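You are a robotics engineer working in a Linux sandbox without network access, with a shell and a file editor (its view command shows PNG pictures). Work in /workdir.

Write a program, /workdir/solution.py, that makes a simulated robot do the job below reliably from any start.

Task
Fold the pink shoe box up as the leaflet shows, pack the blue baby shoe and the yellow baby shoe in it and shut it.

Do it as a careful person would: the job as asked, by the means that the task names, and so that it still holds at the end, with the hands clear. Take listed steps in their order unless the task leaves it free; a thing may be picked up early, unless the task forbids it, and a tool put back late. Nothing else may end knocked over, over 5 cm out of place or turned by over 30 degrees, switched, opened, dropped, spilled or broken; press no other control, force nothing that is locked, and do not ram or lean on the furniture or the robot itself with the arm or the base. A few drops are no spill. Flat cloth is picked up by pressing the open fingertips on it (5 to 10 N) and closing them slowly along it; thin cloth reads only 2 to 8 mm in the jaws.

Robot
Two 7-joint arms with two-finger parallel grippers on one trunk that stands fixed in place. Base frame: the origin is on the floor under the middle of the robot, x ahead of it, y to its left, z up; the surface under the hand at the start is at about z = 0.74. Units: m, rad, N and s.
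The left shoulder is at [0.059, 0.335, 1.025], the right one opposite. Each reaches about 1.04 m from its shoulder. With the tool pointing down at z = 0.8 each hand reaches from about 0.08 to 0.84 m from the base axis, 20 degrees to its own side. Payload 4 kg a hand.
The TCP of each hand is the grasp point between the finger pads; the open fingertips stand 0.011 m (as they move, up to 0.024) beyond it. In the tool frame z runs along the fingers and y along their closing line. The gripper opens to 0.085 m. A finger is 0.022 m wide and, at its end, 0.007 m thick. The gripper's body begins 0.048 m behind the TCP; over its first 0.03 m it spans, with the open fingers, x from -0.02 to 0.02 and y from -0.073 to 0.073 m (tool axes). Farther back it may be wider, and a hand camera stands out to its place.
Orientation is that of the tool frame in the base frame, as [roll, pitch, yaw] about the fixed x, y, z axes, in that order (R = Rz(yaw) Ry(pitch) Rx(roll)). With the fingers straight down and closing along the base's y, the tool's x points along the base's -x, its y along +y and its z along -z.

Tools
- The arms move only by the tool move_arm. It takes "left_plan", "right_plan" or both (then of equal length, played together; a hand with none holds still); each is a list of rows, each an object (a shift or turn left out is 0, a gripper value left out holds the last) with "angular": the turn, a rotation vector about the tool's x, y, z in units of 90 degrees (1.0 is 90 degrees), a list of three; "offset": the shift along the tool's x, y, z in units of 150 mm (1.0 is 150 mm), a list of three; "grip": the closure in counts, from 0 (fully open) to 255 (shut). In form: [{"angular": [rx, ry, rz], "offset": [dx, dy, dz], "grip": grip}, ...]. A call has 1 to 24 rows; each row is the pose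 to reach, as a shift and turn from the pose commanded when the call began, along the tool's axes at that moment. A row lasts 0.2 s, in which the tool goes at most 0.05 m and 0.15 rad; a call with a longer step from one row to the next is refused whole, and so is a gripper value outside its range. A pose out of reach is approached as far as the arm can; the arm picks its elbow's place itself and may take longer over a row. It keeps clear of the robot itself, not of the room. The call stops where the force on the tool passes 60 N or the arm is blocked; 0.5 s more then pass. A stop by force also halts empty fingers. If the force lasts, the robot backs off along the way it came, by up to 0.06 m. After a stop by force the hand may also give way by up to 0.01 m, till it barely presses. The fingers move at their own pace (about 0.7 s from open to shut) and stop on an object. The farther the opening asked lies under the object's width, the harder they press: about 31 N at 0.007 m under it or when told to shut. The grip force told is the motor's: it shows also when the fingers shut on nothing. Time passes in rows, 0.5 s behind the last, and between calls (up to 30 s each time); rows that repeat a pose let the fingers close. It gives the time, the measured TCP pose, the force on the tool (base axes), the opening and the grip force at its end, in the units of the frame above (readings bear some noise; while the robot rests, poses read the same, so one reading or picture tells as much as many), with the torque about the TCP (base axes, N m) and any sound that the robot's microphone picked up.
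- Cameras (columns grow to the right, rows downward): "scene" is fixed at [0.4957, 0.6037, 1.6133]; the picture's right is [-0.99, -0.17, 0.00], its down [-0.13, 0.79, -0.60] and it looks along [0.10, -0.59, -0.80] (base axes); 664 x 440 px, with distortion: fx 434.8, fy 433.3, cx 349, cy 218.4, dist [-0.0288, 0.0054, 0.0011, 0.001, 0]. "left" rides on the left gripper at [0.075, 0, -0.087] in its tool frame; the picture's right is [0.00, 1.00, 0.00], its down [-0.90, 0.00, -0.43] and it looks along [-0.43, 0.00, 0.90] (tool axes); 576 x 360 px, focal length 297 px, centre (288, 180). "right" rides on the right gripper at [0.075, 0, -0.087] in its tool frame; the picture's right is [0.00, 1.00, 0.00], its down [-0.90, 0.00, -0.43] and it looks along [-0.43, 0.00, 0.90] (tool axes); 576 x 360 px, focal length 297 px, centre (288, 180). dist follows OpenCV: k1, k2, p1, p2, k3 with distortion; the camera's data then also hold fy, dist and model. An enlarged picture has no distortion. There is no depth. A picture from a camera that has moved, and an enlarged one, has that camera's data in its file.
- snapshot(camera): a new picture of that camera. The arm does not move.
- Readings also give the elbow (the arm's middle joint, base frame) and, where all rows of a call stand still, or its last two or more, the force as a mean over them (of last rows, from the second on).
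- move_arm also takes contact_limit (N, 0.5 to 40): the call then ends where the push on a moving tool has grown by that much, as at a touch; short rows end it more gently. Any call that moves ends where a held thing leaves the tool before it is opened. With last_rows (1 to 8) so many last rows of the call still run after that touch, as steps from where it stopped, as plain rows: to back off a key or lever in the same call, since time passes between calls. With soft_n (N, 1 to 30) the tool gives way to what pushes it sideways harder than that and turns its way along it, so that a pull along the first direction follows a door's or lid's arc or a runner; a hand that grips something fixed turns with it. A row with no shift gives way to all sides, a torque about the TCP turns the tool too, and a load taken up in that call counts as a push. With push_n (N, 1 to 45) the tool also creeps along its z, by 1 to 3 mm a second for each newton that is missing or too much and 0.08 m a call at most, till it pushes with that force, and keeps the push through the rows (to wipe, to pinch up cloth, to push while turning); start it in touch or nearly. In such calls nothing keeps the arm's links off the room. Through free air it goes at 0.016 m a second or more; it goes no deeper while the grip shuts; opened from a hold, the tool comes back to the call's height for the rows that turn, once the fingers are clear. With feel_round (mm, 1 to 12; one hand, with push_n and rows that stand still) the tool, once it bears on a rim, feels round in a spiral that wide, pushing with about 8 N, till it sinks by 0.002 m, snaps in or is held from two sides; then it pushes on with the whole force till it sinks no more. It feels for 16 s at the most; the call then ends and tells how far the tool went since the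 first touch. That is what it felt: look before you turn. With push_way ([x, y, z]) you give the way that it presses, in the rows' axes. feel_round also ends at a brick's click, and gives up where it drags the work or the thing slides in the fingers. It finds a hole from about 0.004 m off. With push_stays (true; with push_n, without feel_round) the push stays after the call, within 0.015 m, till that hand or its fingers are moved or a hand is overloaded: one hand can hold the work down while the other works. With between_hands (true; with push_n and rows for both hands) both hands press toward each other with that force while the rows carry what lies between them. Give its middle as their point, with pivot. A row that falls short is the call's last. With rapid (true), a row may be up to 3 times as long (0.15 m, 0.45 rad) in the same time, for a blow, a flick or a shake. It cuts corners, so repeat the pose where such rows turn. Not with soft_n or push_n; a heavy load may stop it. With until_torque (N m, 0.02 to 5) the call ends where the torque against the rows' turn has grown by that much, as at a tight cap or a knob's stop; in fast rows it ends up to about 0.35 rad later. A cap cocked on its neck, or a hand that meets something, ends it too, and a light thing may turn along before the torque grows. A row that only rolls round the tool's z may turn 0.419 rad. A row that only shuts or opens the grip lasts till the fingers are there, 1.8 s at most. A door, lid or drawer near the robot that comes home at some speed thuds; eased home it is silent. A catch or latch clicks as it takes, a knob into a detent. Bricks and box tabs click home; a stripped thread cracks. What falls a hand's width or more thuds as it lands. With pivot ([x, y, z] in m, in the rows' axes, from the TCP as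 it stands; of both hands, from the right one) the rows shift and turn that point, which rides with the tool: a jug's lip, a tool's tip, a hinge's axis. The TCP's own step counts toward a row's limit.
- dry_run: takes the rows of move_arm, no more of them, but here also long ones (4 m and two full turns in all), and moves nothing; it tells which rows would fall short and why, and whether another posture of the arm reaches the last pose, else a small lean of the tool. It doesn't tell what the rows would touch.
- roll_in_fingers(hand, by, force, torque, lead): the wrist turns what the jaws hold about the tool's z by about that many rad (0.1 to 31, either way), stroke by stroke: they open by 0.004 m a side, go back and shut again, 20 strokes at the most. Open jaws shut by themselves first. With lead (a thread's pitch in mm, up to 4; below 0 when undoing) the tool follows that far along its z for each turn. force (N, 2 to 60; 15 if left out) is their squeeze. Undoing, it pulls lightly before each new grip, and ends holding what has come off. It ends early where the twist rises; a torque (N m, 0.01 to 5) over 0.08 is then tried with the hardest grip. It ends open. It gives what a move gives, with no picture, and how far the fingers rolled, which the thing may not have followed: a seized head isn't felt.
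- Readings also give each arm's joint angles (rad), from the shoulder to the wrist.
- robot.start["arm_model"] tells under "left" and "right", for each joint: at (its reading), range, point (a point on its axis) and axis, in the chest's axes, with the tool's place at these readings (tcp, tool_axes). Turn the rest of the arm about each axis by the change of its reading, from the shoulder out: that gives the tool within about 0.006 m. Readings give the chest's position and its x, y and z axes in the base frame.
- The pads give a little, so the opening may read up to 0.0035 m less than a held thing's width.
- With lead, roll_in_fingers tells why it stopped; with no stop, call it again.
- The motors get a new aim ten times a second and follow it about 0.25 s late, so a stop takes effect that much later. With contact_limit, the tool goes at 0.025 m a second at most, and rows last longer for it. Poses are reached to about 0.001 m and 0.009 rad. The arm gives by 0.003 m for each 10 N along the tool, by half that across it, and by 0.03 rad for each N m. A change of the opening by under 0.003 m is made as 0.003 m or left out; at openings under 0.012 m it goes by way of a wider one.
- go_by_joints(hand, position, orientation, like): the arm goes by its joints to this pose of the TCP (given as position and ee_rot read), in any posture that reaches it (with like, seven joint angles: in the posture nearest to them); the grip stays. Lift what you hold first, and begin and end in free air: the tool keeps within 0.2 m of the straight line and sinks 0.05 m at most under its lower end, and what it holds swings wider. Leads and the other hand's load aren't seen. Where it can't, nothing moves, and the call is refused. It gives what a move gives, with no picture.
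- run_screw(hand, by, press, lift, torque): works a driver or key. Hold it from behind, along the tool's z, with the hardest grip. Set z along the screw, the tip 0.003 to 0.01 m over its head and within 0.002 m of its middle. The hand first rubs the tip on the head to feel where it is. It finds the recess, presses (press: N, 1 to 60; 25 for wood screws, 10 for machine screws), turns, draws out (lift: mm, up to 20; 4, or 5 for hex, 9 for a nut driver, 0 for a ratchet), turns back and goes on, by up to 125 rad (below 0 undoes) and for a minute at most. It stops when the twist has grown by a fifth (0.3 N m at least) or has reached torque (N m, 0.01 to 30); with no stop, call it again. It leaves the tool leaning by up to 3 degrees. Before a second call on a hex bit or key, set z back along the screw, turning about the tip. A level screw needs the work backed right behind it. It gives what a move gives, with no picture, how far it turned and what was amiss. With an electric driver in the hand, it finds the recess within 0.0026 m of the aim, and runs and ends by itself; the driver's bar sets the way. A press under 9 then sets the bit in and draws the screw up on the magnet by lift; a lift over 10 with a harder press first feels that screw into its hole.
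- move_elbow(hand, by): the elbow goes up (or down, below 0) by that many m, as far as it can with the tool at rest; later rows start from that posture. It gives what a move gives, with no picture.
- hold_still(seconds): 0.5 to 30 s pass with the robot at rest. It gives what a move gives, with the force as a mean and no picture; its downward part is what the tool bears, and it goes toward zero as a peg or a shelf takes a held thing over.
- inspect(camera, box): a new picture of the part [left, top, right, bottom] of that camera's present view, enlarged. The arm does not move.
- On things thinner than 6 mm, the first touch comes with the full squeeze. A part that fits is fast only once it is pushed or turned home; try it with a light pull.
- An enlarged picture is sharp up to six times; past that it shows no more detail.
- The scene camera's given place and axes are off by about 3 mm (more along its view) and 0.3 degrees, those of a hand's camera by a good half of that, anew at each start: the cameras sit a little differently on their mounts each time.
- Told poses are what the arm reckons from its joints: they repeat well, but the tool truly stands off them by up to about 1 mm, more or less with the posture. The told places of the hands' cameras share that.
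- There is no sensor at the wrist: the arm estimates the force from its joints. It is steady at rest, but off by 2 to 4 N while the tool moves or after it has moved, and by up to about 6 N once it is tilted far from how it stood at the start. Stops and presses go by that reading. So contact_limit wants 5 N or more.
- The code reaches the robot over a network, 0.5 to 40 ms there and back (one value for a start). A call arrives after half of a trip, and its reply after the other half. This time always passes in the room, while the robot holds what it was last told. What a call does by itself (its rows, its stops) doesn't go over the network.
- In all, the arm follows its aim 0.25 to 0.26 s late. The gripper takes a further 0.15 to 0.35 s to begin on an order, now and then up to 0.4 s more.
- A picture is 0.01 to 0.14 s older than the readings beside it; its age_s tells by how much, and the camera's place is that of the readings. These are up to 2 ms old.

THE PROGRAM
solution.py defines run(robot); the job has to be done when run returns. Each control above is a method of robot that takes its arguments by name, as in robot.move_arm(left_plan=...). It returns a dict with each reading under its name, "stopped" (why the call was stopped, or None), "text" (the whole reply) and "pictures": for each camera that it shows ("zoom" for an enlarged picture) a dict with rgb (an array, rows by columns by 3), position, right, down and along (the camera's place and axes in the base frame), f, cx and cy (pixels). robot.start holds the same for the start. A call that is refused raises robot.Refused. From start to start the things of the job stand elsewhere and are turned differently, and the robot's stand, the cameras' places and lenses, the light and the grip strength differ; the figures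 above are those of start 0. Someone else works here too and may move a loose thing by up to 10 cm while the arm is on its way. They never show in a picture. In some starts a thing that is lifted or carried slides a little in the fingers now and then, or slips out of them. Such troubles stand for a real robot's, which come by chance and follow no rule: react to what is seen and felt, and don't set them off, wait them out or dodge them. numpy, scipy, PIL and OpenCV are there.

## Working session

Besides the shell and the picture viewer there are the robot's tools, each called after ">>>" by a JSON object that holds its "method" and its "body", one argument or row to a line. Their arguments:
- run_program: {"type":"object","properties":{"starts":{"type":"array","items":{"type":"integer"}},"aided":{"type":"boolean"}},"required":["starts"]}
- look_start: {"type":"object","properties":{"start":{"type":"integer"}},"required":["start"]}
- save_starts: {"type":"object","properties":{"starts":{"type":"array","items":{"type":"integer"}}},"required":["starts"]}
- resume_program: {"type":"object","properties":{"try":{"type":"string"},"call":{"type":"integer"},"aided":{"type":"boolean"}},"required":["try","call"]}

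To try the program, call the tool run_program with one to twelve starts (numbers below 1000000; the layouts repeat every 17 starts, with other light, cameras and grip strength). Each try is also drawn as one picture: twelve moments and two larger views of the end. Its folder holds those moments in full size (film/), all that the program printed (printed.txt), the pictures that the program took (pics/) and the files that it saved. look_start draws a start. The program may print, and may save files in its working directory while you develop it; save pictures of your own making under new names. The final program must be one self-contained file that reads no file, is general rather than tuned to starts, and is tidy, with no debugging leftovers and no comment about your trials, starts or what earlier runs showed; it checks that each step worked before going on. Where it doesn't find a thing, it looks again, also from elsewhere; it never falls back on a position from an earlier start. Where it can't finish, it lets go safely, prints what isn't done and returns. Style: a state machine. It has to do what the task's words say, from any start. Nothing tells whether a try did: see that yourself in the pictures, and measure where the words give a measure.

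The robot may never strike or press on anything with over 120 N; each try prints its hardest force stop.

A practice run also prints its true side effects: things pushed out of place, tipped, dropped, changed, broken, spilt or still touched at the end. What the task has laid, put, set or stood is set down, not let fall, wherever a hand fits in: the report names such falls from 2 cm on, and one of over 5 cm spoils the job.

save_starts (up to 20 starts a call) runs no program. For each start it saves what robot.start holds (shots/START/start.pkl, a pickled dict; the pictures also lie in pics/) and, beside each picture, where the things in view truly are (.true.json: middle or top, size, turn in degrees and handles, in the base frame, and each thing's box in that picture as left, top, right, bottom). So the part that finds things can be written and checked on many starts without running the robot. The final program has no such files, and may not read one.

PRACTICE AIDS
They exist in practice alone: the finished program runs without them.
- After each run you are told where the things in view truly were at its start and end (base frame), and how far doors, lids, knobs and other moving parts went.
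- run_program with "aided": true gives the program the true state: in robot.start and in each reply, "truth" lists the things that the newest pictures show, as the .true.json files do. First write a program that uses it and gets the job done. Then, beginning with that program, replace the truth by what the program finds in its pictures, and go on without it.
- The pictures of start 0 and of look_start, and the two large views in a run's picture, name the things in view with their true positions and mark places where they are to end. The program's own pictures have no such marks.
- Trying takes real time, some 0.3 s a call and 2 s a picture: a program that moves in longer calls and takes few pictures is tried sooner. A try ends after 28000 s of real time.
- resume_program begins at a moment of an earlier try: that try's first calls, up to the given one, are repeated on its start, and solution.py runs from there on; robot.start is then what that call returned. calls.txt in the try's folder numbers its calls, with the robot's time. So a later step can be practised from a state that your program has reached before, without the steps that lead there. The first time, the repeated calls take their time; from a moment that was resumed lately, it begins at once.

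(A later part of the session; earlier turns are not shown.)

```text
truly, parts that move: pink shoe box left back ear turns from 90 (shut) to 0 (open) degrees: 0 at the start, -31.1 to 146.9 on the way, 89.5 at the end; pink shoe box left lid wing turns from 90 (shut) to 0 (open) degrees: 0 at the start, 0 to 161.9 on the way, 93.6 at the end; pink shoe box left side turns from 90 (shut) to 0 (open) degrees: 0 at the start, 0 to 147.6 on the way, 89.7 at the end; pink shoe box right back ear turns from 90 (shut) to 0 (open) degrees: 0 at the start, -30.9 to 147.1 on the way, 89.5 at the end; pink shoe box right lid wing turns from 90 (shut) to 0 (open) degrees: 0 at the start, 0 to 161.6 on the way, 94.2 at the end; pink shoe box back wall turns from 90 (shut) to 0 (open) degrees: -0 at the start, -0.1 to 90.5 on the way, 87.8 at the end; pink shoe box right side turns from 90 (shut) to 0 (open) degrees: 0 at the start, 0 to 147.6 on the way, 89.7 at the end; pink shoe box lid turns from 90 (shut) to 0 (open) degrees: -0 at the start, -0.2 to 95 on the way, 94.9 at the end
The box is folded, packed and shut.

start 75: the program ran to its end; ended at 461 s after 244 calls; force stops 0; side effects: none; picture: runs/068_start75/film.png
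truly, at the start (base frame, m): pink shoe box middle [0.392, 0.076, 0.741], turned -107.0 degrees; blue baby shoe middle [0.411, 0.32, 0.755], turned -156.0 degrees; pink shoe box inside top [0.394, 0.076, 0.743], turned -107.0 degrees; yellow baby shoe middle [0.484, -0.183, 0.755], turned -146.0 degrees; pink shoe box left side middle [0.427, 0.194, 0.741], turned to 0.0 degrees (shut 90.0, open 0.0); pink shoe box right back ear middle [0.452, -0.07, 0.741], turned to 0.0 degrees (shut 90.0, open 0.0); pink shoe box left front ear middle [0.331, 0.223, 0.741], turned to -0.0 degrees (shut 90.0, open 0.0); pink shoe box left back ear middle [0.523, 0.165, 0.741], turned to 0.0 degrees (shut 90.0, open 0.0); pink shoe box right lid wing middle [0.551, -0.088, 0.741], turned to 0.0 degrees (shut 90.0, open 0.0); pink shoe box right side middle [0.357, -0.042, 0.741], turned to 0.0 degrees (shut 90.0, open 0.0); pink shoe box back wall middle [0.488, 0.047, 0.741], turned to -0.0 degrees (shut 90.0, open 0.0); pink shoe box lid middle [0.58, 0.02, 0.741], turned to 0.0 degrees (shut 90.0, open 0.0); duster middle [0.564, 0.605, 0.759], its own corners [[0.633, 0.65, 0.741], [0.612, 0.576, 0.758], [0.474, 0.554, 0.741], [0.477, 0.636, 0.751]], 24% lying open; pink shoe box right front ear middle [0.261, -0.013, 0.741], turned to -0.0 degrees (shut 90.0, open 0.0); pink shoe box left lid wing middle [0.615, 0.126, 0.741], turned to 0.0 degrees (shut 90.0, open 0.0); pink shoe box lid flap middle [0.667, -0.006, 0.741], turned to 0.0 degrees (shut 90.0, open 0.0)
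truly, at the end (base frame, m): pink shoe box middle [0.388, 0.031, 0.741], turned -89.0 degrees; pink shoe box inside top [0.39, 0.031, 0.743], turned -89.0 degrees; pink shoe box right lid wing middle [0.394, -0.06, 0.771], turned to 94.0 degrees (shut 90.0, open 0.0); pink shoe box left lid wing middle [0.391, 0.122, 0.771], turned to 93.0 degrees (shut 90.0, open 0.0); pink shoe box right side middle [0.389, -0.066, 0.768], turned to 89.7 degrees (shut 90.0, open 0.0); pink shoe box left side middle [0.387, 0.127, 0.768], turned to 89.7 degrees (shut 90.0, open 0.0); pink shoe box lid middle [0.395, 0.031, 0.791], turned to 94.9 degrees (shut 90.0, open 0.0); pink shoe box wall top middle [0.317, 0.03, 0.794], turned to 90.6 degrees (shut 90.0, open 0.0); pink shoe box back wall middle [0.463, 0.032, 0.768], turned to 87.8 degrees (shut 90.0, open 0.0); pink shoe box inner wall middle [0.321, 0.03, 0.768], turned to 88.6 degrees (shut 90.0, open 0.0); pink shoe box lid flap middle [0.325, 0.03, 0.766], turned to 84.8 degrees (shut 90.0, open 0.0); pink shoe box front wall middle [0.314, 0.03, 0.768], turned to 89.5 degrees (shut 90.0, open 0.0)
truly, parts that move: pink shoe box left side turns from 90 (shut) to 0 (open) degrees: 0 at the start, 0 to 146.9 on the way, 89.7 at the end; pink shoe box right back ear turns from 90 (shut) to 0 (open) degrees: 0 at the start, -30 to 147.7 on the way, 89.5 at the end; pink shoe box left front ear turns from 90 (shut) to 0 (open) degrees: -0 at the start, -27.9 to 145.5 on the way, 89.6 at the end; pink shoe box left back ear turns from 90 (shut) to 0 (open) degrees: 0 at the start, -27.9 to 147.6 on the way, 89.5 at the end; pink shoe box right lid wing turns from 90 (shut) to 0 (open) degrees: 0 at the start, 0 to 161.6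 on the way, 94 at the end; pink shoe box right side turns from 90 (shut) to 0 (open) degrees: 0 at the start, 0 to 147.4 on the way, 89.7 at the end; pink shoe box back wall turns from 90 (shut) to 0 (open) degrees: -0 at the start, -0.2 to 90.5 on the way, 87.8 at the end; pink shoe box lid turns from 90 (shut) to 0 (open) degrees: 0 at the start, -0.2 to 95 on the way, 94.9 at the end
The box is folded, packed and shut.

start 76: the program ran to its end; ended at 423 s after 230 calls; force stops 0; side effects: none; picture: runs/068_start76/film.png
truly, at the start (base frame, m): pink shoe box middle [0.397, -0.03, 0.741], turned -109.0 degrees; blue baby shoe middle [0.396, 0.256, 0.755], turned 73.0 degrees; pink shoe box inside top [0.399, -0.031, 0.743], turned -109.0 degrees; yellow baby shoe middle [0.401, -0.305, 0.755], turned 74.0 degrees; pink shoe box right lid wing middle [0.548, -0.203, 0.741], turned to 0.0 degrees (shut 90.0, open 0.0); pink shoe box right back ear middle [0.45, -0.18, 0.741], turned to 0.0 degrees (shut 90.0, open 0.0); pink shoe box lid middle [0.582, -0.096, 0.741], turned to 0.0 degrees (shut 90.0, open 0.0); pink shoe box left side middle [0.438, 0.086, 0.741], turned to 0.0 degrees (shut 90.0, open 0.0); pink shoe box lid flap middle [0.668, -0.126, 0.741], turned to 0.0 degrees (shut 90.0, open 0.0); pink shoe box left front ear middle [0.344, 0.119, 0.741], turned to -0.0 degrees (shut 90.0, open 0.0); pink shoe box right side middle [0.356, -0.147, 0.741], turned to 0.0 degrees (shut 90.0, open 0.0); pink shoe box back wall middle [0.492, -0.064, 0.741], turned to -0.0 degrees (shut 90.0, open 0.0); pink shoe box left back ear middle [0.532, 0.052, 0.741], turned to 0.0 degrees (shut 90.0, open 0.0); pink shoe box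 front wall middle [0.302, 0.003, 0.741], turned to -0.0 degrees (shut 90.0, open 0.0); pink shoe box wall top middle [0.274, 0.013, 0.741], turned to -0.0 degrees (shut 90.0, open 0.0); pink shoe box inner wall middle [0.246, 0.023, 0.741], turned to 0.0 degrees (shut 90.0, open 0.0)
truly, at the end (base frame, m): pink shoe box middle [0.391, -0.014, 0.741], turned -92.0 degrees; pink shoe box inside top [0.393, -0.014, 0.743], turned -92.0 degrees; pink shoe box left lid wing middle [0.398, 0.076, 0.771], turned to 93.8 degrees (shut 90.0, open 0.0); pink shoe box right lid wing middle [0.394, -0.106, 0.771], turned to 92.9 degrees (shut 90.0, open 0.0); pink shoe box left side middle [0.394, 0.082, 0.768], turned to 89.7 degrees (shut 90.0, open 0.0); pink shoe box right side middle [0.389, -0.111, 0.768], turned to 89.7 degrees (shut 90.0, open 0.0); pink shoe box lid middle [0.398, -0.015, 0.791], turned to 94.9 degrees (shut 90.0, open 0.0); pink shoe box wall top middle [0.32, -0.013, 0.794], turned to 91.4 degrees (shut 90.0, open 0.0); pink shoe box back wall middle [0.466, -0.016, 0.768], turned to 87.8 degrees (shut 90.0, open 0.0); pink shoe box inner wall middle [0.324, -0.013, 0.768], turned to 87.8 degrees (shut 90.0, open 0.0); pink shoe box lid flap middle [0.329, -0.013, 0.766], turned to 84.8 degrees (shut 90.0, open 0.0); pink shoe box front wall middle [0.317, -0.012, 0.768], turned to 89.5 degrees (shut 90.0, open 0.0)
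truly, parts that move: pink shoe box right lid wing turns from 90 (shut) to 0 (open) degrees: 0 at the start, 0 to 159.6 on the way, 92.9 at the end; pink shoe box right back ear turns from 90 (shut) to 0 (open) degrees: 0 at the start, -27.9 to 146 on the way, 89.5 at the end; pink shoe box lid turns from 90 (shut) to 0 (open) degrees: 0 at the start, -0.1 to 95 on the way, 94.9 at the end; pink shoe box left side turns from 90 (shut) to 0 (open) degrees: 0 at the start, 0 to 146.9 on the way, 89.7 at the end; pink shoe box lid flap turns from 90 (shut) to 0 (open) degrees: 0 at the start, 0 to 113.6 on the way, 84.8 at the end; pink shoe box left front ear turns from 90 (shut) to 0 (open) degrees: -0 at the start, -27.9 to 146.2 on the way, 89.6 at the end; pink shoe box right side turns from 90 (shut) to 0 (open) degrees: 0 at the start, 0 to 146.8 on the way, 89.7 at the end; pink shoe box back wall turns from 90 (shut) to 0 (open) degrees: -0 at the start, -0.2 to 90.5 on the way, 87.8 at the end
The box is folded, packed and shut.

start 77: the program ran to its end; ended at 440 s after 232 calls; force stops 0; side effects: none; picture: runs/068_start77/film.png
truly, at the start (base frame, m): pink shoe box middle [0.533, -0.041, 0.741], turned -126.0 degrees; blue baby shoe middle [0.44, 0.238, 0.755], turned 173.0 degrees; pink shoe box inside top [0.535, -0.042, 0.743], turned -126.0 degrees; yellow baby shoe middle [0.404, -0.268, 0.755], turned -59.0 degrees; pink shoe box left front ear middle [0.525, 0.117, 0.741], turned to -0.0 degrees (shut 90.0, open 0.0); pink shoe box right back ear middle [0.541, -0.199, 0.741], turned to 0.0 degrees (shut 90.0, open 0.0); pink shoe box right side middle [0.46, -0.14, 0.741], turned to 0.0 degrees (shut 90.0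, open 0.0); pink shoe box inner wall middle [0.404, 0.054, 0.741], turned to 0.0 degrees (shut 90.0, open 0.0); pink shoe box left side middle [0.606, 0.058, 0.741], turned to 0.0 degrees (shut 90.0, open 0.0); pink shoe box wall top middle [0.428, 0.036, 0.741], turned to -0.0 degrees (shut 90.0, open 0.0); pink shoe box front wall middle [0.452, 0.019, 0.741], turned to -0.0 degrees (shut 90.0, open 0.0); pink shoe box right lid wing middle [0.628, -0.249, 0.741], turned to 0.0 degrees (shut 90.0, open 0.0); pink shoe box back wall middle [0.614, -0.101, 0.741], turned to -0.0 degrees (shut 90.0, open 0.0); pink shoe box right front ear middle [0.38, -0.081, 0.741], turned to -0.0 degrees (shut 90.0, open 0.0); pink shoe box lid middle [0.691, -0.157, 0.741], turned to 0.0 degrees (shut 90.0, open 0.0); duster middle [0.564, 0.505, 0.759], its own corners [[0.633, 0.55, 0.741], [0.612, 0.476, 0.758], [0.474, 0.454, 0.741], [0.477, 0.537, 0.751]], 24% lying open
truly, at the end (base frame, m): pink shoe box middle [0.393, 0.003, 0.741], turned -89.0 degrees; pink shoe box inside top [0.395, 0.003, 0.743], turned -89.0 degrees; pink shoe box left lid wing middle [0.397, 0.094, 0.771], turned to 93.2 degrees (shut 90.0, open 0.0); pink shoe box right lid wing middle [0.399, -0.087, 0.771], turned to 95.2 degrees (shut 90.0, open 0.0); pink shoe box left side middle [0.392, 0.099, 0.768], turned to 89.7 degrees (shut 90.0, open 0.0); pink shoe box right side middle [0.394, -0.094, 0.768], turned to 89.7 degrees (shut 90.0, open 0.0); pink shoe box lid middle [0.4, 0.003, 0.791], turned to 94.9 degrees (shut 90.0, open 0.0); pink shoe box right back ear middle [0.465, -0.064, 0.768], turned to 89.5 degrees (shut 90.0, open 0.0); pink shoe box wall top middle [0.322, 0.002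, 0.794], turned to 93.8 degrees (shut 90.0, open 0.0); pink shoe box back wall middle [0.468, 0.004, 0.768], turned to 87.8 degrees (shut 90.0, open 0.0); pink shoe box inner wall middle [0.326, 0.002, 0.768], turned to 85.4 degrees (shut 90.0, open 0.0); pink shoe box lid flap middle [0.33, 0.002, 0.766], turned to 84.8 degrees (shut 90.0, open 0.0); pink shoe box front wall middle [0.319, 0.002, 0.768], turned to 89.5 degrees (shut 90.0, open 0.0)
truly, parts that move: pink shoe box left front ear turns from 90 (shut) to 0 (open) degrees: -0 at the start, -28.8 to 145.6 on the way, 89.6 at the end; pink shoe box right back ear turns from 90 (shut) to 0 (open) degrees: 0 at the start, -33.8 to 147.8 on the way, 89.5 at the end; pink shoe box right side turns from 90 (shut) to 0 (open) degrees: 0 at the start, 0 to 148.3 on the way, 89.7 at the end; pink shoe box inner wall turns from 90 (shut) to 0 (open) degrees: 0 at the start, -1.9 to 109 on the way, 85.4 at the end; pink shoe box left side turns from 90 (shut) to 0 (open) degrees: 0 at the start, 0 to 147.2 on the way, 89.7 at the end; pink shoe box wall top turns from 90 (shut) to 0 (open) degrees: -0 at the start, -1.4 to 94 on the way, 93.8 at the end; pink shoe box front wall turns from 90 (shut) to 0 (open) degrees: -0 at the start, -0 to 90.5 on the way, 89.5 at the end; pink shoe box right lid wing turns from 90 (shut) to 0 (open) degrees: 0 at the start, 0 to 163.5 on the way, 95.2 at the end
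The box is folded, packed and shut.

start 78: the program ran to its end; ended at 430 s after 230 calls; force stops 0; side effects: none; picture: runs/068_start78/film.png
truly, at the start (base frame, m): pink shoe box middle [0.374, -0.026, 0.741], turned -58.0 degrees; blue baby shoe middle [0.356, 0.257, 0.755], turned -124.0 degrees; pink shoe box inside top [0.375, -0.025, 0.743], turned -58.0 degrees; yellow baby shoe middle [0.362, -0.313, 0.755], turned -143.0 degrees; pink shoe box left lid wing middle [0.484, 0.175, 0.741], turned to 0.0 degrees (shut 90.0, open 0.0); pink shoe box left back ear middle [0.394, 0.131, 0.741], turned to 0.0 degrees (shut 90.0, open 0.0); pink shoe box lid middle [0.54, 0.078, 0.741], turned to 0.0 degrees (shut 90.0, open 0.0); pink shoe box lid flap middle [0.618, 0.126, 0.741], turned to 0.0 degrees (shut 90.0, open 0.0); pink shoe box back wall middle [0.459, 0.027, 0.741], turned to -0.0 degrees (shut 90.0, open 0.0); pink shoe box right front ear middle [0.354, -0.183, 0.741], turned to -0.0 degrees (shut 90.0, open 0.0); pink shoe box right side middle [0.439, -0.131, 0.741], turned to 0.0 degrees (shut 90.0, open 0.0); pink shoe box left side middle [0.309, 0.078, 0.741], turned to 0.0 degrees (shut 90.0, open 0.0); pink shoe box right lid wing middle [0.603, -0.015, 0.741], turned to 0.0 degrees (shut 90.0, open 0.0); pink shoe box right back ear middle [0.524, -0.077, 0.741], turned to 0.0 degrees (shut 90.0, open 0.0); pink shoe box front wall middle [0.288, -0.08, 0.741], turned to -0.0 degrees (shut 90.0, open 0.0); pink shoe box wall top middle [0.263, -0.095, 0.741], turned to -0.0 degrees (shut 90.0, open 0.0)
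truly, at the end (base frame, m): pink shoe box middle [0.387, -0.011, 0.741], turned -91.0 degrees; pink shoe box inside top [0.389, -0.011, 0.743], turned -91.0 degrees; pink shoe box left lid wing middle [0.393, 0.079, 0.771], turned to 94.4 degrees (shut 90.0, open 0.0); pink shoe box right lid wing middle [0.39, -0.102, 0.771], turned to 93.3 degrees (shut 90.0, open 0.0); pink shoe box left side middle [0.389, 0.085, 0.768], turned to 89.7 degrees (shut 90.0, open 0.0); pink shoe box right side middle [0.385, -0.108, 0.768], turned to 89.7 degrees (shut 90.0, open 0.0); pink shoe box lid middle [0.394, -0.011, 0.791], turned to 94.9 degrees (shut 90.0, open 0.0); pink shoe box wall top middle [0.316, -0.01, 0.794], turned to 91.7 degrees (shut 90.0, open 0.0); pink shoe box back wall middle [0.462, -0.013, 0.768], turned to 87.8 degrees (shut 90.0, open 0.0); pink shoe box inner wall middle [0.32, -0.01, 0.768], turned to 87.5 degrees (shut 90.0, open 0.0); pink shoe box lid flap middle [0.324, -0.01, 0.766], turned to 84.8 degrees (shut 90.0, open 0.0); pink shoe box front wall middle [0.313, -0.01, 0.768], turned to 89.5 degrees (shut 90.0, open 0.0)
truly, parts that move: pink shoe box left lid wing turns from 90 (shut) to 0 (open) degrees: 0 at the start, 0 to 162.4 on the way, 94.4 at the end; pink shoe box left back ear turns from 90 (shut) to 0 (open) degrees: 0 at the start, -27.9 to 146.9 on the way, 89.5 at the end; pink shoe box lid turns from 90 (shut) to 0 (open) degrees: 0 at the start, -0.2 to 95 on the way, 94.9 at the end; pink shoe box lid flap turns from 90 (shut) to 0 (open) degrees: 0 at the start, 0 to 114.1 on the way, 84.8 at the end; pink shoe box back wall turns from 90 (shut) to 0 (open) degrees: -0 at the start, -0.1 to 90.5 on the way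, 87.8 at the end; pink shoe box right front ear turns from 90 (shut) to 0 (open) degrees: -0 at the start, -27.9 to 145.5 on the way, 89.6 at the end; pink shoe box right side turns from 90 (shut) to 0 (open) degrees: 0 at the start, 0 to 146.7 on the way, 89.7 at the end; pink shoe box left side turns from 90 (shut) to 0 (open) degrees: 0 at the start, 0 to 146.9 on the way, 89.7 at the end
The box is folded, packed and shut.

start 79: the program ran to its end; ended at 425 s after 230 calls; force stops 0; side effects: none; picture: runs/068_start79/film.png
truly, at the start (base frame, m): pink shoe box middle [0.499, -0.011, 0.741], turned -117.0 degrees; blue baby shoe middle [0.519, 0.291, 0.755], turned 117.0 degrees; pink shoe box inside top [0.501, -0.012, 0.743], turned -117.0 degrees; yellow baby shoe middle [0.493, -0.294, 0.755], turned -120.0 degrees; pink shoe box right back ear middle [0.532, -0.166, 0.741], turned to 0.0 degrees (shut 90.0, open 0.0); pink shoe box right side middle [0.443, -0.121, 0.741], turned to 0.0 degrees (shut 90.0, open 0.0); pink shoe box right lid wing middle [0.626, -0.202, 0.741], turned to 0.0 degrees (shut 90.0, open 0.0); pink shoe box left front ear middle [0.466, 0.144, 0.741], turned to -0.0 degrees (shut 90.0, open 0.0); pink shoe box back wall middle [0.589, -0.057, 0.741], turned to -0.0 degrees (shut 90.0, open 0.0); pink shoe box inner wall middle [0.357, 0.062, 0.741], turned to -0.0 degrees (shut 90.0, open 0.0); pink shoe box wall top middle [0.383, 0.048, 0.741], turned to -0.0 degrees (shut 90.0, open 0.0); pink shoe box right front ear middle [0.354, -0.075, 0.741], turned to -0.0 degrees (shut 90.0, open 0.0); pink shoe box front wall middle [0.41, 0.035, 0.741], turned to -0.0 degrees (shut 90.0,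 open 0.0); pink shoe box lid middle [0.674, -0.101, 0.741], turned to 0.0 degrees (shut 90.0, open 0.0); pink shoe box left side middle [0.556, 0.098, 0.741], turned to 0.0 degrees (shut 90.0, open 0.0); pink shoe box lid flap middle [0.755, -0.142, 0.741], turned to 0.0 degrees (shut 90.0, open 0.0)
truly, at the end (base frame, m): pink shoe box middle [0.394, 0.003, 0.741], turned -90.0 degrees; pink shoe box inside top [0.396, 0.003, 0.743], turned -90.0 degrees; pink shoe box right lid wing middle [0.398, -0.088, 0.771], turned to 93.5 degrees (shut 90.0, open 0.0); pink shoe box left lid wing middle [0.399, 0.094, 0.771], turned to 93.3 degrees (shut 90.0, open 0.0); pink shoe box right side middle [0.393, -0.094, 0.768], turned to 89.8 degrees (shut 90.0, open 0.0); pink shoe box left side middle [0.395, 0.099, 0.768], turned to 89.8 degrees (shut 90.0, open 0.0); pink shoe box lid middle [0.401, 0.003, 0.791], turned to 94.9 degrees (shut 90.0, open 0.0); pink shoe box wall top middle [0.323, 0.003, 0.795], turned to 89.5 degrees (shut 90.0, open 0.0); pink shoe box back wall middle [0.469, 0.002, 0.768], turned to 87.8 degrees (shut 90.0, open 0.0); pink shoe box inner wall middle [0.327, 0.003, 0.768], turned to 89.7 degrees (shut 90.0, open 0.0); pink shoe box lid flap middle [0.331, 0.003, 0.766], turned to 84.8 degrees (shut 90.0, open 0.0); pink shoe box front wall middle [0.32, 0.003, 0.768], turned to 89.5 degrees (shut 90.0, open 0.0)
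truly, parts that move: pink shoe box right back ear turns from 90 (shut) to 0 (open) degrees: 0 at the start, -27.9 to 147.4 on the way, 89.5 at the end; pink shoe box right side turns from 90 (shut) to 0 (open) degrees: 0 at the start, 0 to 146.9 on the way, 89.8 at the end; pink shoe box right lid wing turns from 90 (shut) to 0 (open) degrees: 0 at the start, 0 to 160.5 on the way, 93.5 at the end; pink shoe box left front ear turns from 90 (shut) to 0 (open) degrees: -0 at the start, -28.1 to 144.4 on the way, 89.6 at the end; pink shoe box back wall turns from 90 (shut) to 0 (open) degrees: -0 at the start, -3.7 to 90.5 on the way, 87.8 at the end; pink shoe box inner wall turns from 90 (shut) to 0 (open) degrees: -0 at the start, -1.1 to 108.6 on the way, 89.7 at the end; pink shoe box wall top turns from 90 (shut) to 0 (open) degrees: -0 at the start, -0.8 to 90.4 on the way, 89.5 at the end; pink shoe box right front ear turns from 90 (shut) to 0 (open) degrees: -0 at the start, -27.9 to 149.7 on the way, 89.6 at the end
The box is folded, packed and shut.

start 80: the program ran to its end; ended at 438 s after 237 calls; force stops 0; side effects: none; picture: runs/068_start80/film.png
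truly, at the start (base frame, m): pink shoe box middle [0.544, 0.053, 0.741], turned -94.0 degrees; blue baby shoe middle [0.452, 0.314, 0.755], turned -102.0 degrees; pink shoe box inside top [0.546, 0.053, 0.743], turned -94.0 degrees; yellow baby shoe middle [0.455, -0.322, 0.755], turned -84.0 degrees; pink shoe box right front ear middle [0.437, -0.063, 0.741], turned to -0.0 degrees (shut 90.0, open 0.0); pink shoe box left front ear middle [0.453, 0.183, 0.741], turned to -0.0 degrees (shut 90.0, open 0.0); pink shoe box right side middle [0.537, -0.069, 0.741], turned to 0.0 degrees (shut 90.0, open 0.0); pink shoe box left side middle [0.552, 0.176, 0.741], turned to 0.0 degrees (shut 90.0, open 0.0); pink shoe box front wall middle [0.444, 0.06, 0.741], turned to -0.0 degrees (shut 90.0, open 0.0); pink shoe box wall top middle [0.414, 0.062, 0.741], turned to -0.0 degrees (shut 90.0, open 0.0); pink shoe box right back ear middle [0.636, -0.076, 0.741], turned to 0.0 degrees (shut 90.0, open 0.0); pink shoe box left back ear middle [0.652, 0.17, 0.741], turned to 0.0 degrees (shut 90.0, open 0.0); pink shoe box inner wall middle [0.385, 0.064, 0.741], turned to 0.0 degrees (shut 90.0, open 0.0); duster middle [0.614, 0.505, 0.759], its own corners [[0.683, 0.55, 0.741], [0.662, 0.476, 0.758], [0.524, 0.454, 0.741], [0.527, 0.537, 0.751]], 24% lying open; pink shoe box back wall middle [0.645, 0.047, 0.741], turned to -0.0 degrees (shut 90.0, open 0.0); pink shoe box right lid wing middle [0.736, -0.071, 0.741], turned to 0.0 degrees (shut 90.0, open 0.0)
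truly, at the end (base frame, m): pink shoe box middle [0.396, -0.002, 0.741], turned -89.0 degrees; pink shoe box inside top [0.398, -0.002, 0.743], turned -89.0 degrees; pink shoe box right lid wing middle [0.402, -0.093, 0.771], turned to 93.7 degrees (shut 90.0, open 0.0); pink shoe box left lid wing middle [0.4, 0.089, 0.771], turned to 93.2 degrees (shut 90.0, open 0.0); pink shoe box right side middle [0.398, -0.099, 0.768], turned to 89.7 degrees (shut 90.0, open 0.0); pink shoe box left side middle [0.395, 0.094, 0.768], turned to 89.7 degrees (shut 90.0, open 0.0); pink shoe box lid middle [0.403, -0.002, 0.791], turned to 94.9 degrees (shut 90.0, open 0.0); pink shoe box wall top middle [0.325, -0.003, 0.794], turned to 93.4 degrees (shut 90.0, open 0.0); pink shoe box back wall middle [0.471, -0.001, 0.768], turned to 87.8 degrees (shut 90.0, open 0.0); pink shoe box inner wall middle [0.329, -0.003, 0.768], turned to 85.8 degrees (shut 90.0, open 0.0); pink shoe box lid flap middle [0.334, -0.003, 0.766], turned to 84.8 degrees (shut 90.0, open 0.0); pink shoe box front wall middle [0.322, -0.003, 0.768], turned to 89.5 degrees (shut 90.0, open 0.0)
truly, parts that move: pink shoe box right front ear turns from 90 (shut) to 0 (open) degrees: -0 at the start, -27.9 to 146.9 on the way, 89.6 at the end; pink shoe box left front ear turns from 90 (shut) to 0 (open) degrees: -0 at the start, -27.9 to 147.9 on the way, 89.6 at the end; pink shoe box right side turns from 90 (shut) to 0 (open) degrees: 0 at the start, 0 to 146.9 on the way, 89.7 at the end; pink shoe box left side turns from 90 (shut) to 0 (open) degrees: 0 at the start, 0 to 146.9 on the way, 89.7 at the end; pink shoe box front wall turns from 90 (shut) to 0 (open) degrees: -0 at the start, -0.1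 to 90.5 on the way, 89.5 at the end; pink shoe box wall top turns from 90 (shut) to 0 (open) degrees: -0 at the start, -1.6 to 93.9 on the way, 93.4 at the end; pink shoe box right back ear turns from 90 (shut) to 0 (open) degrees: 0 at the start, -27.9 to 147.3 on the way, 89.5 at the end; pink shoe box left back ear turns from 90 (shut) to 0 (open) degrees: 0 at the start, -27.9 to 146 on the way, 89.5 at the end
blue shoe: a finger met something beside the shoe
The box is folded, packed and shut.

start 81: the program ran to its end; ended at 463 s after 245 calls; force stops 0; side effects: none; picture: runs/068_start81/film.png
truly, at the start (base frame, m): pink shoe box middle [0.525, -0.114, 0.741], turned -60.0 degrees; blue baby shoe middle [0.492, 0.157, 0.755], turned -1.0 degrees; pink shoe box inside top [0.527, -0.114, 0.743], turned -60.0 degrees; yellow baby shoe middle [0.475, -0.378, 0.755], turned 35.0 degrees; pink shoe box right front ear middle [0.5, -0.271, 0.741], turned to -0.0 degrees (shut 90.0, open 0.0); pink shoe box left front ear middle [0.377, -0.058, 0.741], turned to -0.0 degrees (shut 90.0, open 0.0); pink shoe box left side middle [0.464, -0.008, 0.741], turned to 0.0 degrees (shut 90.0, open 0.0); pink shoe box inner wall middle [0.386, -0.194, 0.741], turned to -0.0 degrees (shut 90.0, open 0.0); pink shoe box wall top middle [0.412, -0.18, 0.741], turned to -0.0 degrees (shut 90.0, open 0.0); pink shoe box front wall middle [0.438, -0.165, 0.741], turned to -0.0 degrees (shut 90.0, open 0.0); pink shoe box right side middle [0.587, -0.221, 0.741], turned to 0.0 degrees (shut 90.0, open 0.0); pink shoe box left back ear middle [0.55, 0.042, 0.741], turned to 0.0 degrees (shut 90.0, open 0.0); pink shoe box back wall middle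 [0.612, -0.064, 0.741], turned to -0.0 degrees (shut 90.0, open 0.0); pink shoe box left lid wing middle [0.642, 0.082, 0.741], turned to 0.0 degrees (shut 90.0, open 0.0); pink shoe box right back ear middle [0.673, -0.171, 0.741], turned to 0.0 degrees (shut 90.0, open 0.0)
truly, at the end (base frame, m): pink shoe box middle [0.391, -0.032, 0.741], turned -91.0 degrees; pink shoe box inside top [0.393, -0.032, 0.743], turned -91.0 degrees; pink shoe box left lid wing middle [0.397, 0.059, 0.771], turned to 94.1 degrees (shut 90.0, open 0.0); pink shoe box right lid wing middle [0.395, -0.122, 0.771], turned to 93.4 degrees (shut 90.0, open 0.0); pink shoe box left side middle [0.393, 0.065, 0.768], turned to 89.8 degrees (shut 90.0, open 0.0); pink shoe box right side middle [0.39, -0.128, 0.768], turned to 89.8 degrees (shut 90.0, open 0.0); pink shoe box lid middle [0.398, -0.032, 0.791], turned to 94.9 degrees (shut 90.0, open 0.0); pink shoe box wall top middle [0.32, -0.031, 0.795], turned to 90.2 degrees (shut 90.0, open 0.0); pink shoe box back wall middle [0.466, -0.033, 0.768], turned to 87.8 degrees (shut 90.0, open 0.0); pink shoe box inner wall middle [0.324, -0.031, 0.768], turned to 89.1 degrees (shut 90.0, open 0.0); pink shoe box lid flap middle [0.329, -0.031, 0.766], turned to 84.8 degrees (shut 90.0, open 0.0); pink shoe box front wall middle [0.317, -0.031, 0.768], turned to 89.5 degrees (shut 90.0, open 0.0); duster middle [0.614, 0.405, 0.759], its own corners [[0.683, 0.45, 0.741], [0.662, 0.376, 0.758], [0.524, 0.354, 0.741], [0.527, 0.437, 0.751]], 24% lying open
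truly, parts that move: pink shoe box right front ear turns from 90 (shut) to 0 (open) degrees: -0 at the start, -30.7 to 145.3 on the way, 89.6 at the end; pink shoe box left front ear turns from 90 (shut) to 0 (open) degrees: -0 at the start, -27.9 to 145.8 on the way, 89.6 at the end; pink shoe box left side turns from 90 (shut) to 0 (open) degrees: 0 at the start, 0 to 146.8 on the way, 89.8 at the end; pink shoe box inner wall turns from 90 (shut) to 0 (open) degrees: -0 at the start, -1 to 108.5 on the way, 89.1 at the end; pink shoe box wall top turns from 90 (shut) to 0 (open) degrees: -0 at the start, -1.1 to 90.9 on the way, 90.2 at the end; pink shoe box front wall turns from 90 (shut) to 0 (open) degrees: -0 at the start, -0.1 to 90.5 on the way, 89.5 at the end; pink shoe box right side turns from 90 (shut) to 0 (open) degrees: 0 at the start, 0 to 147.6 on the way, 89.8 at the end; pink shoe box left back ear turns from 90 (shut) to 0 (open) degrees: 0 at the start, -27.9 to 148 on the way, 89.5 at the end
The box is folded, packed and shut.
```

```bash
cd /workdir; md5sum solution.py; wc -l solution.py; ls runs | tail -15; ls runs/068_start72 runs/068_start72/film; ls runs/068_start72/pics | wc -l; cat runs/068_start72/printed.txt
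```

```text
fa152ba56eccbc7b6e201b8bf7966706  solution.py
1325 solution.py
063_start71
064_start70
065_start70
066_start70
067_start70
068_start72
068_start73
068_start74
068_start75
068_start76
068_start77
068_start78
068_start79
068_start80
068_start81
runs/068_start72:
calls.txt
film
film.png
pics
printed.txt
solution.py

runs/068_start72/film:
00_0s.png
01_20s.png
02_44s.png
03_67s.png
04_94s.png
05_127s.png
06_161s.png
07_210s.png
08_262s.png
09_329s.png
10_409s.png
11_506s.png
164
flap: the box has been moved
flap: the box has been moved
flap: the box has been moved
flap: the box has been moved
The box is folded, packed and shut.
```

```bash
cd /workdir; wc -l src/*.py
```

```text
  227 src/a_base.py
  355 src/b_vision.py
  312 src/c_steps.py
  431 src/d_job.py
   20 src/dev_collect.py
   65 src/dev_lib.py
   15 src/dev_pack.py
   58 src/dev_wrap.py
    8 src/r1.py
   19 src/t1.py
    4 src/x1.py
    4 src/x2.py
   19 src/x3.py
   41 src/x4.py
   16 src/x5.py
   23 src/xlib.py
   24 src/xlib2.py
 1641 total
```

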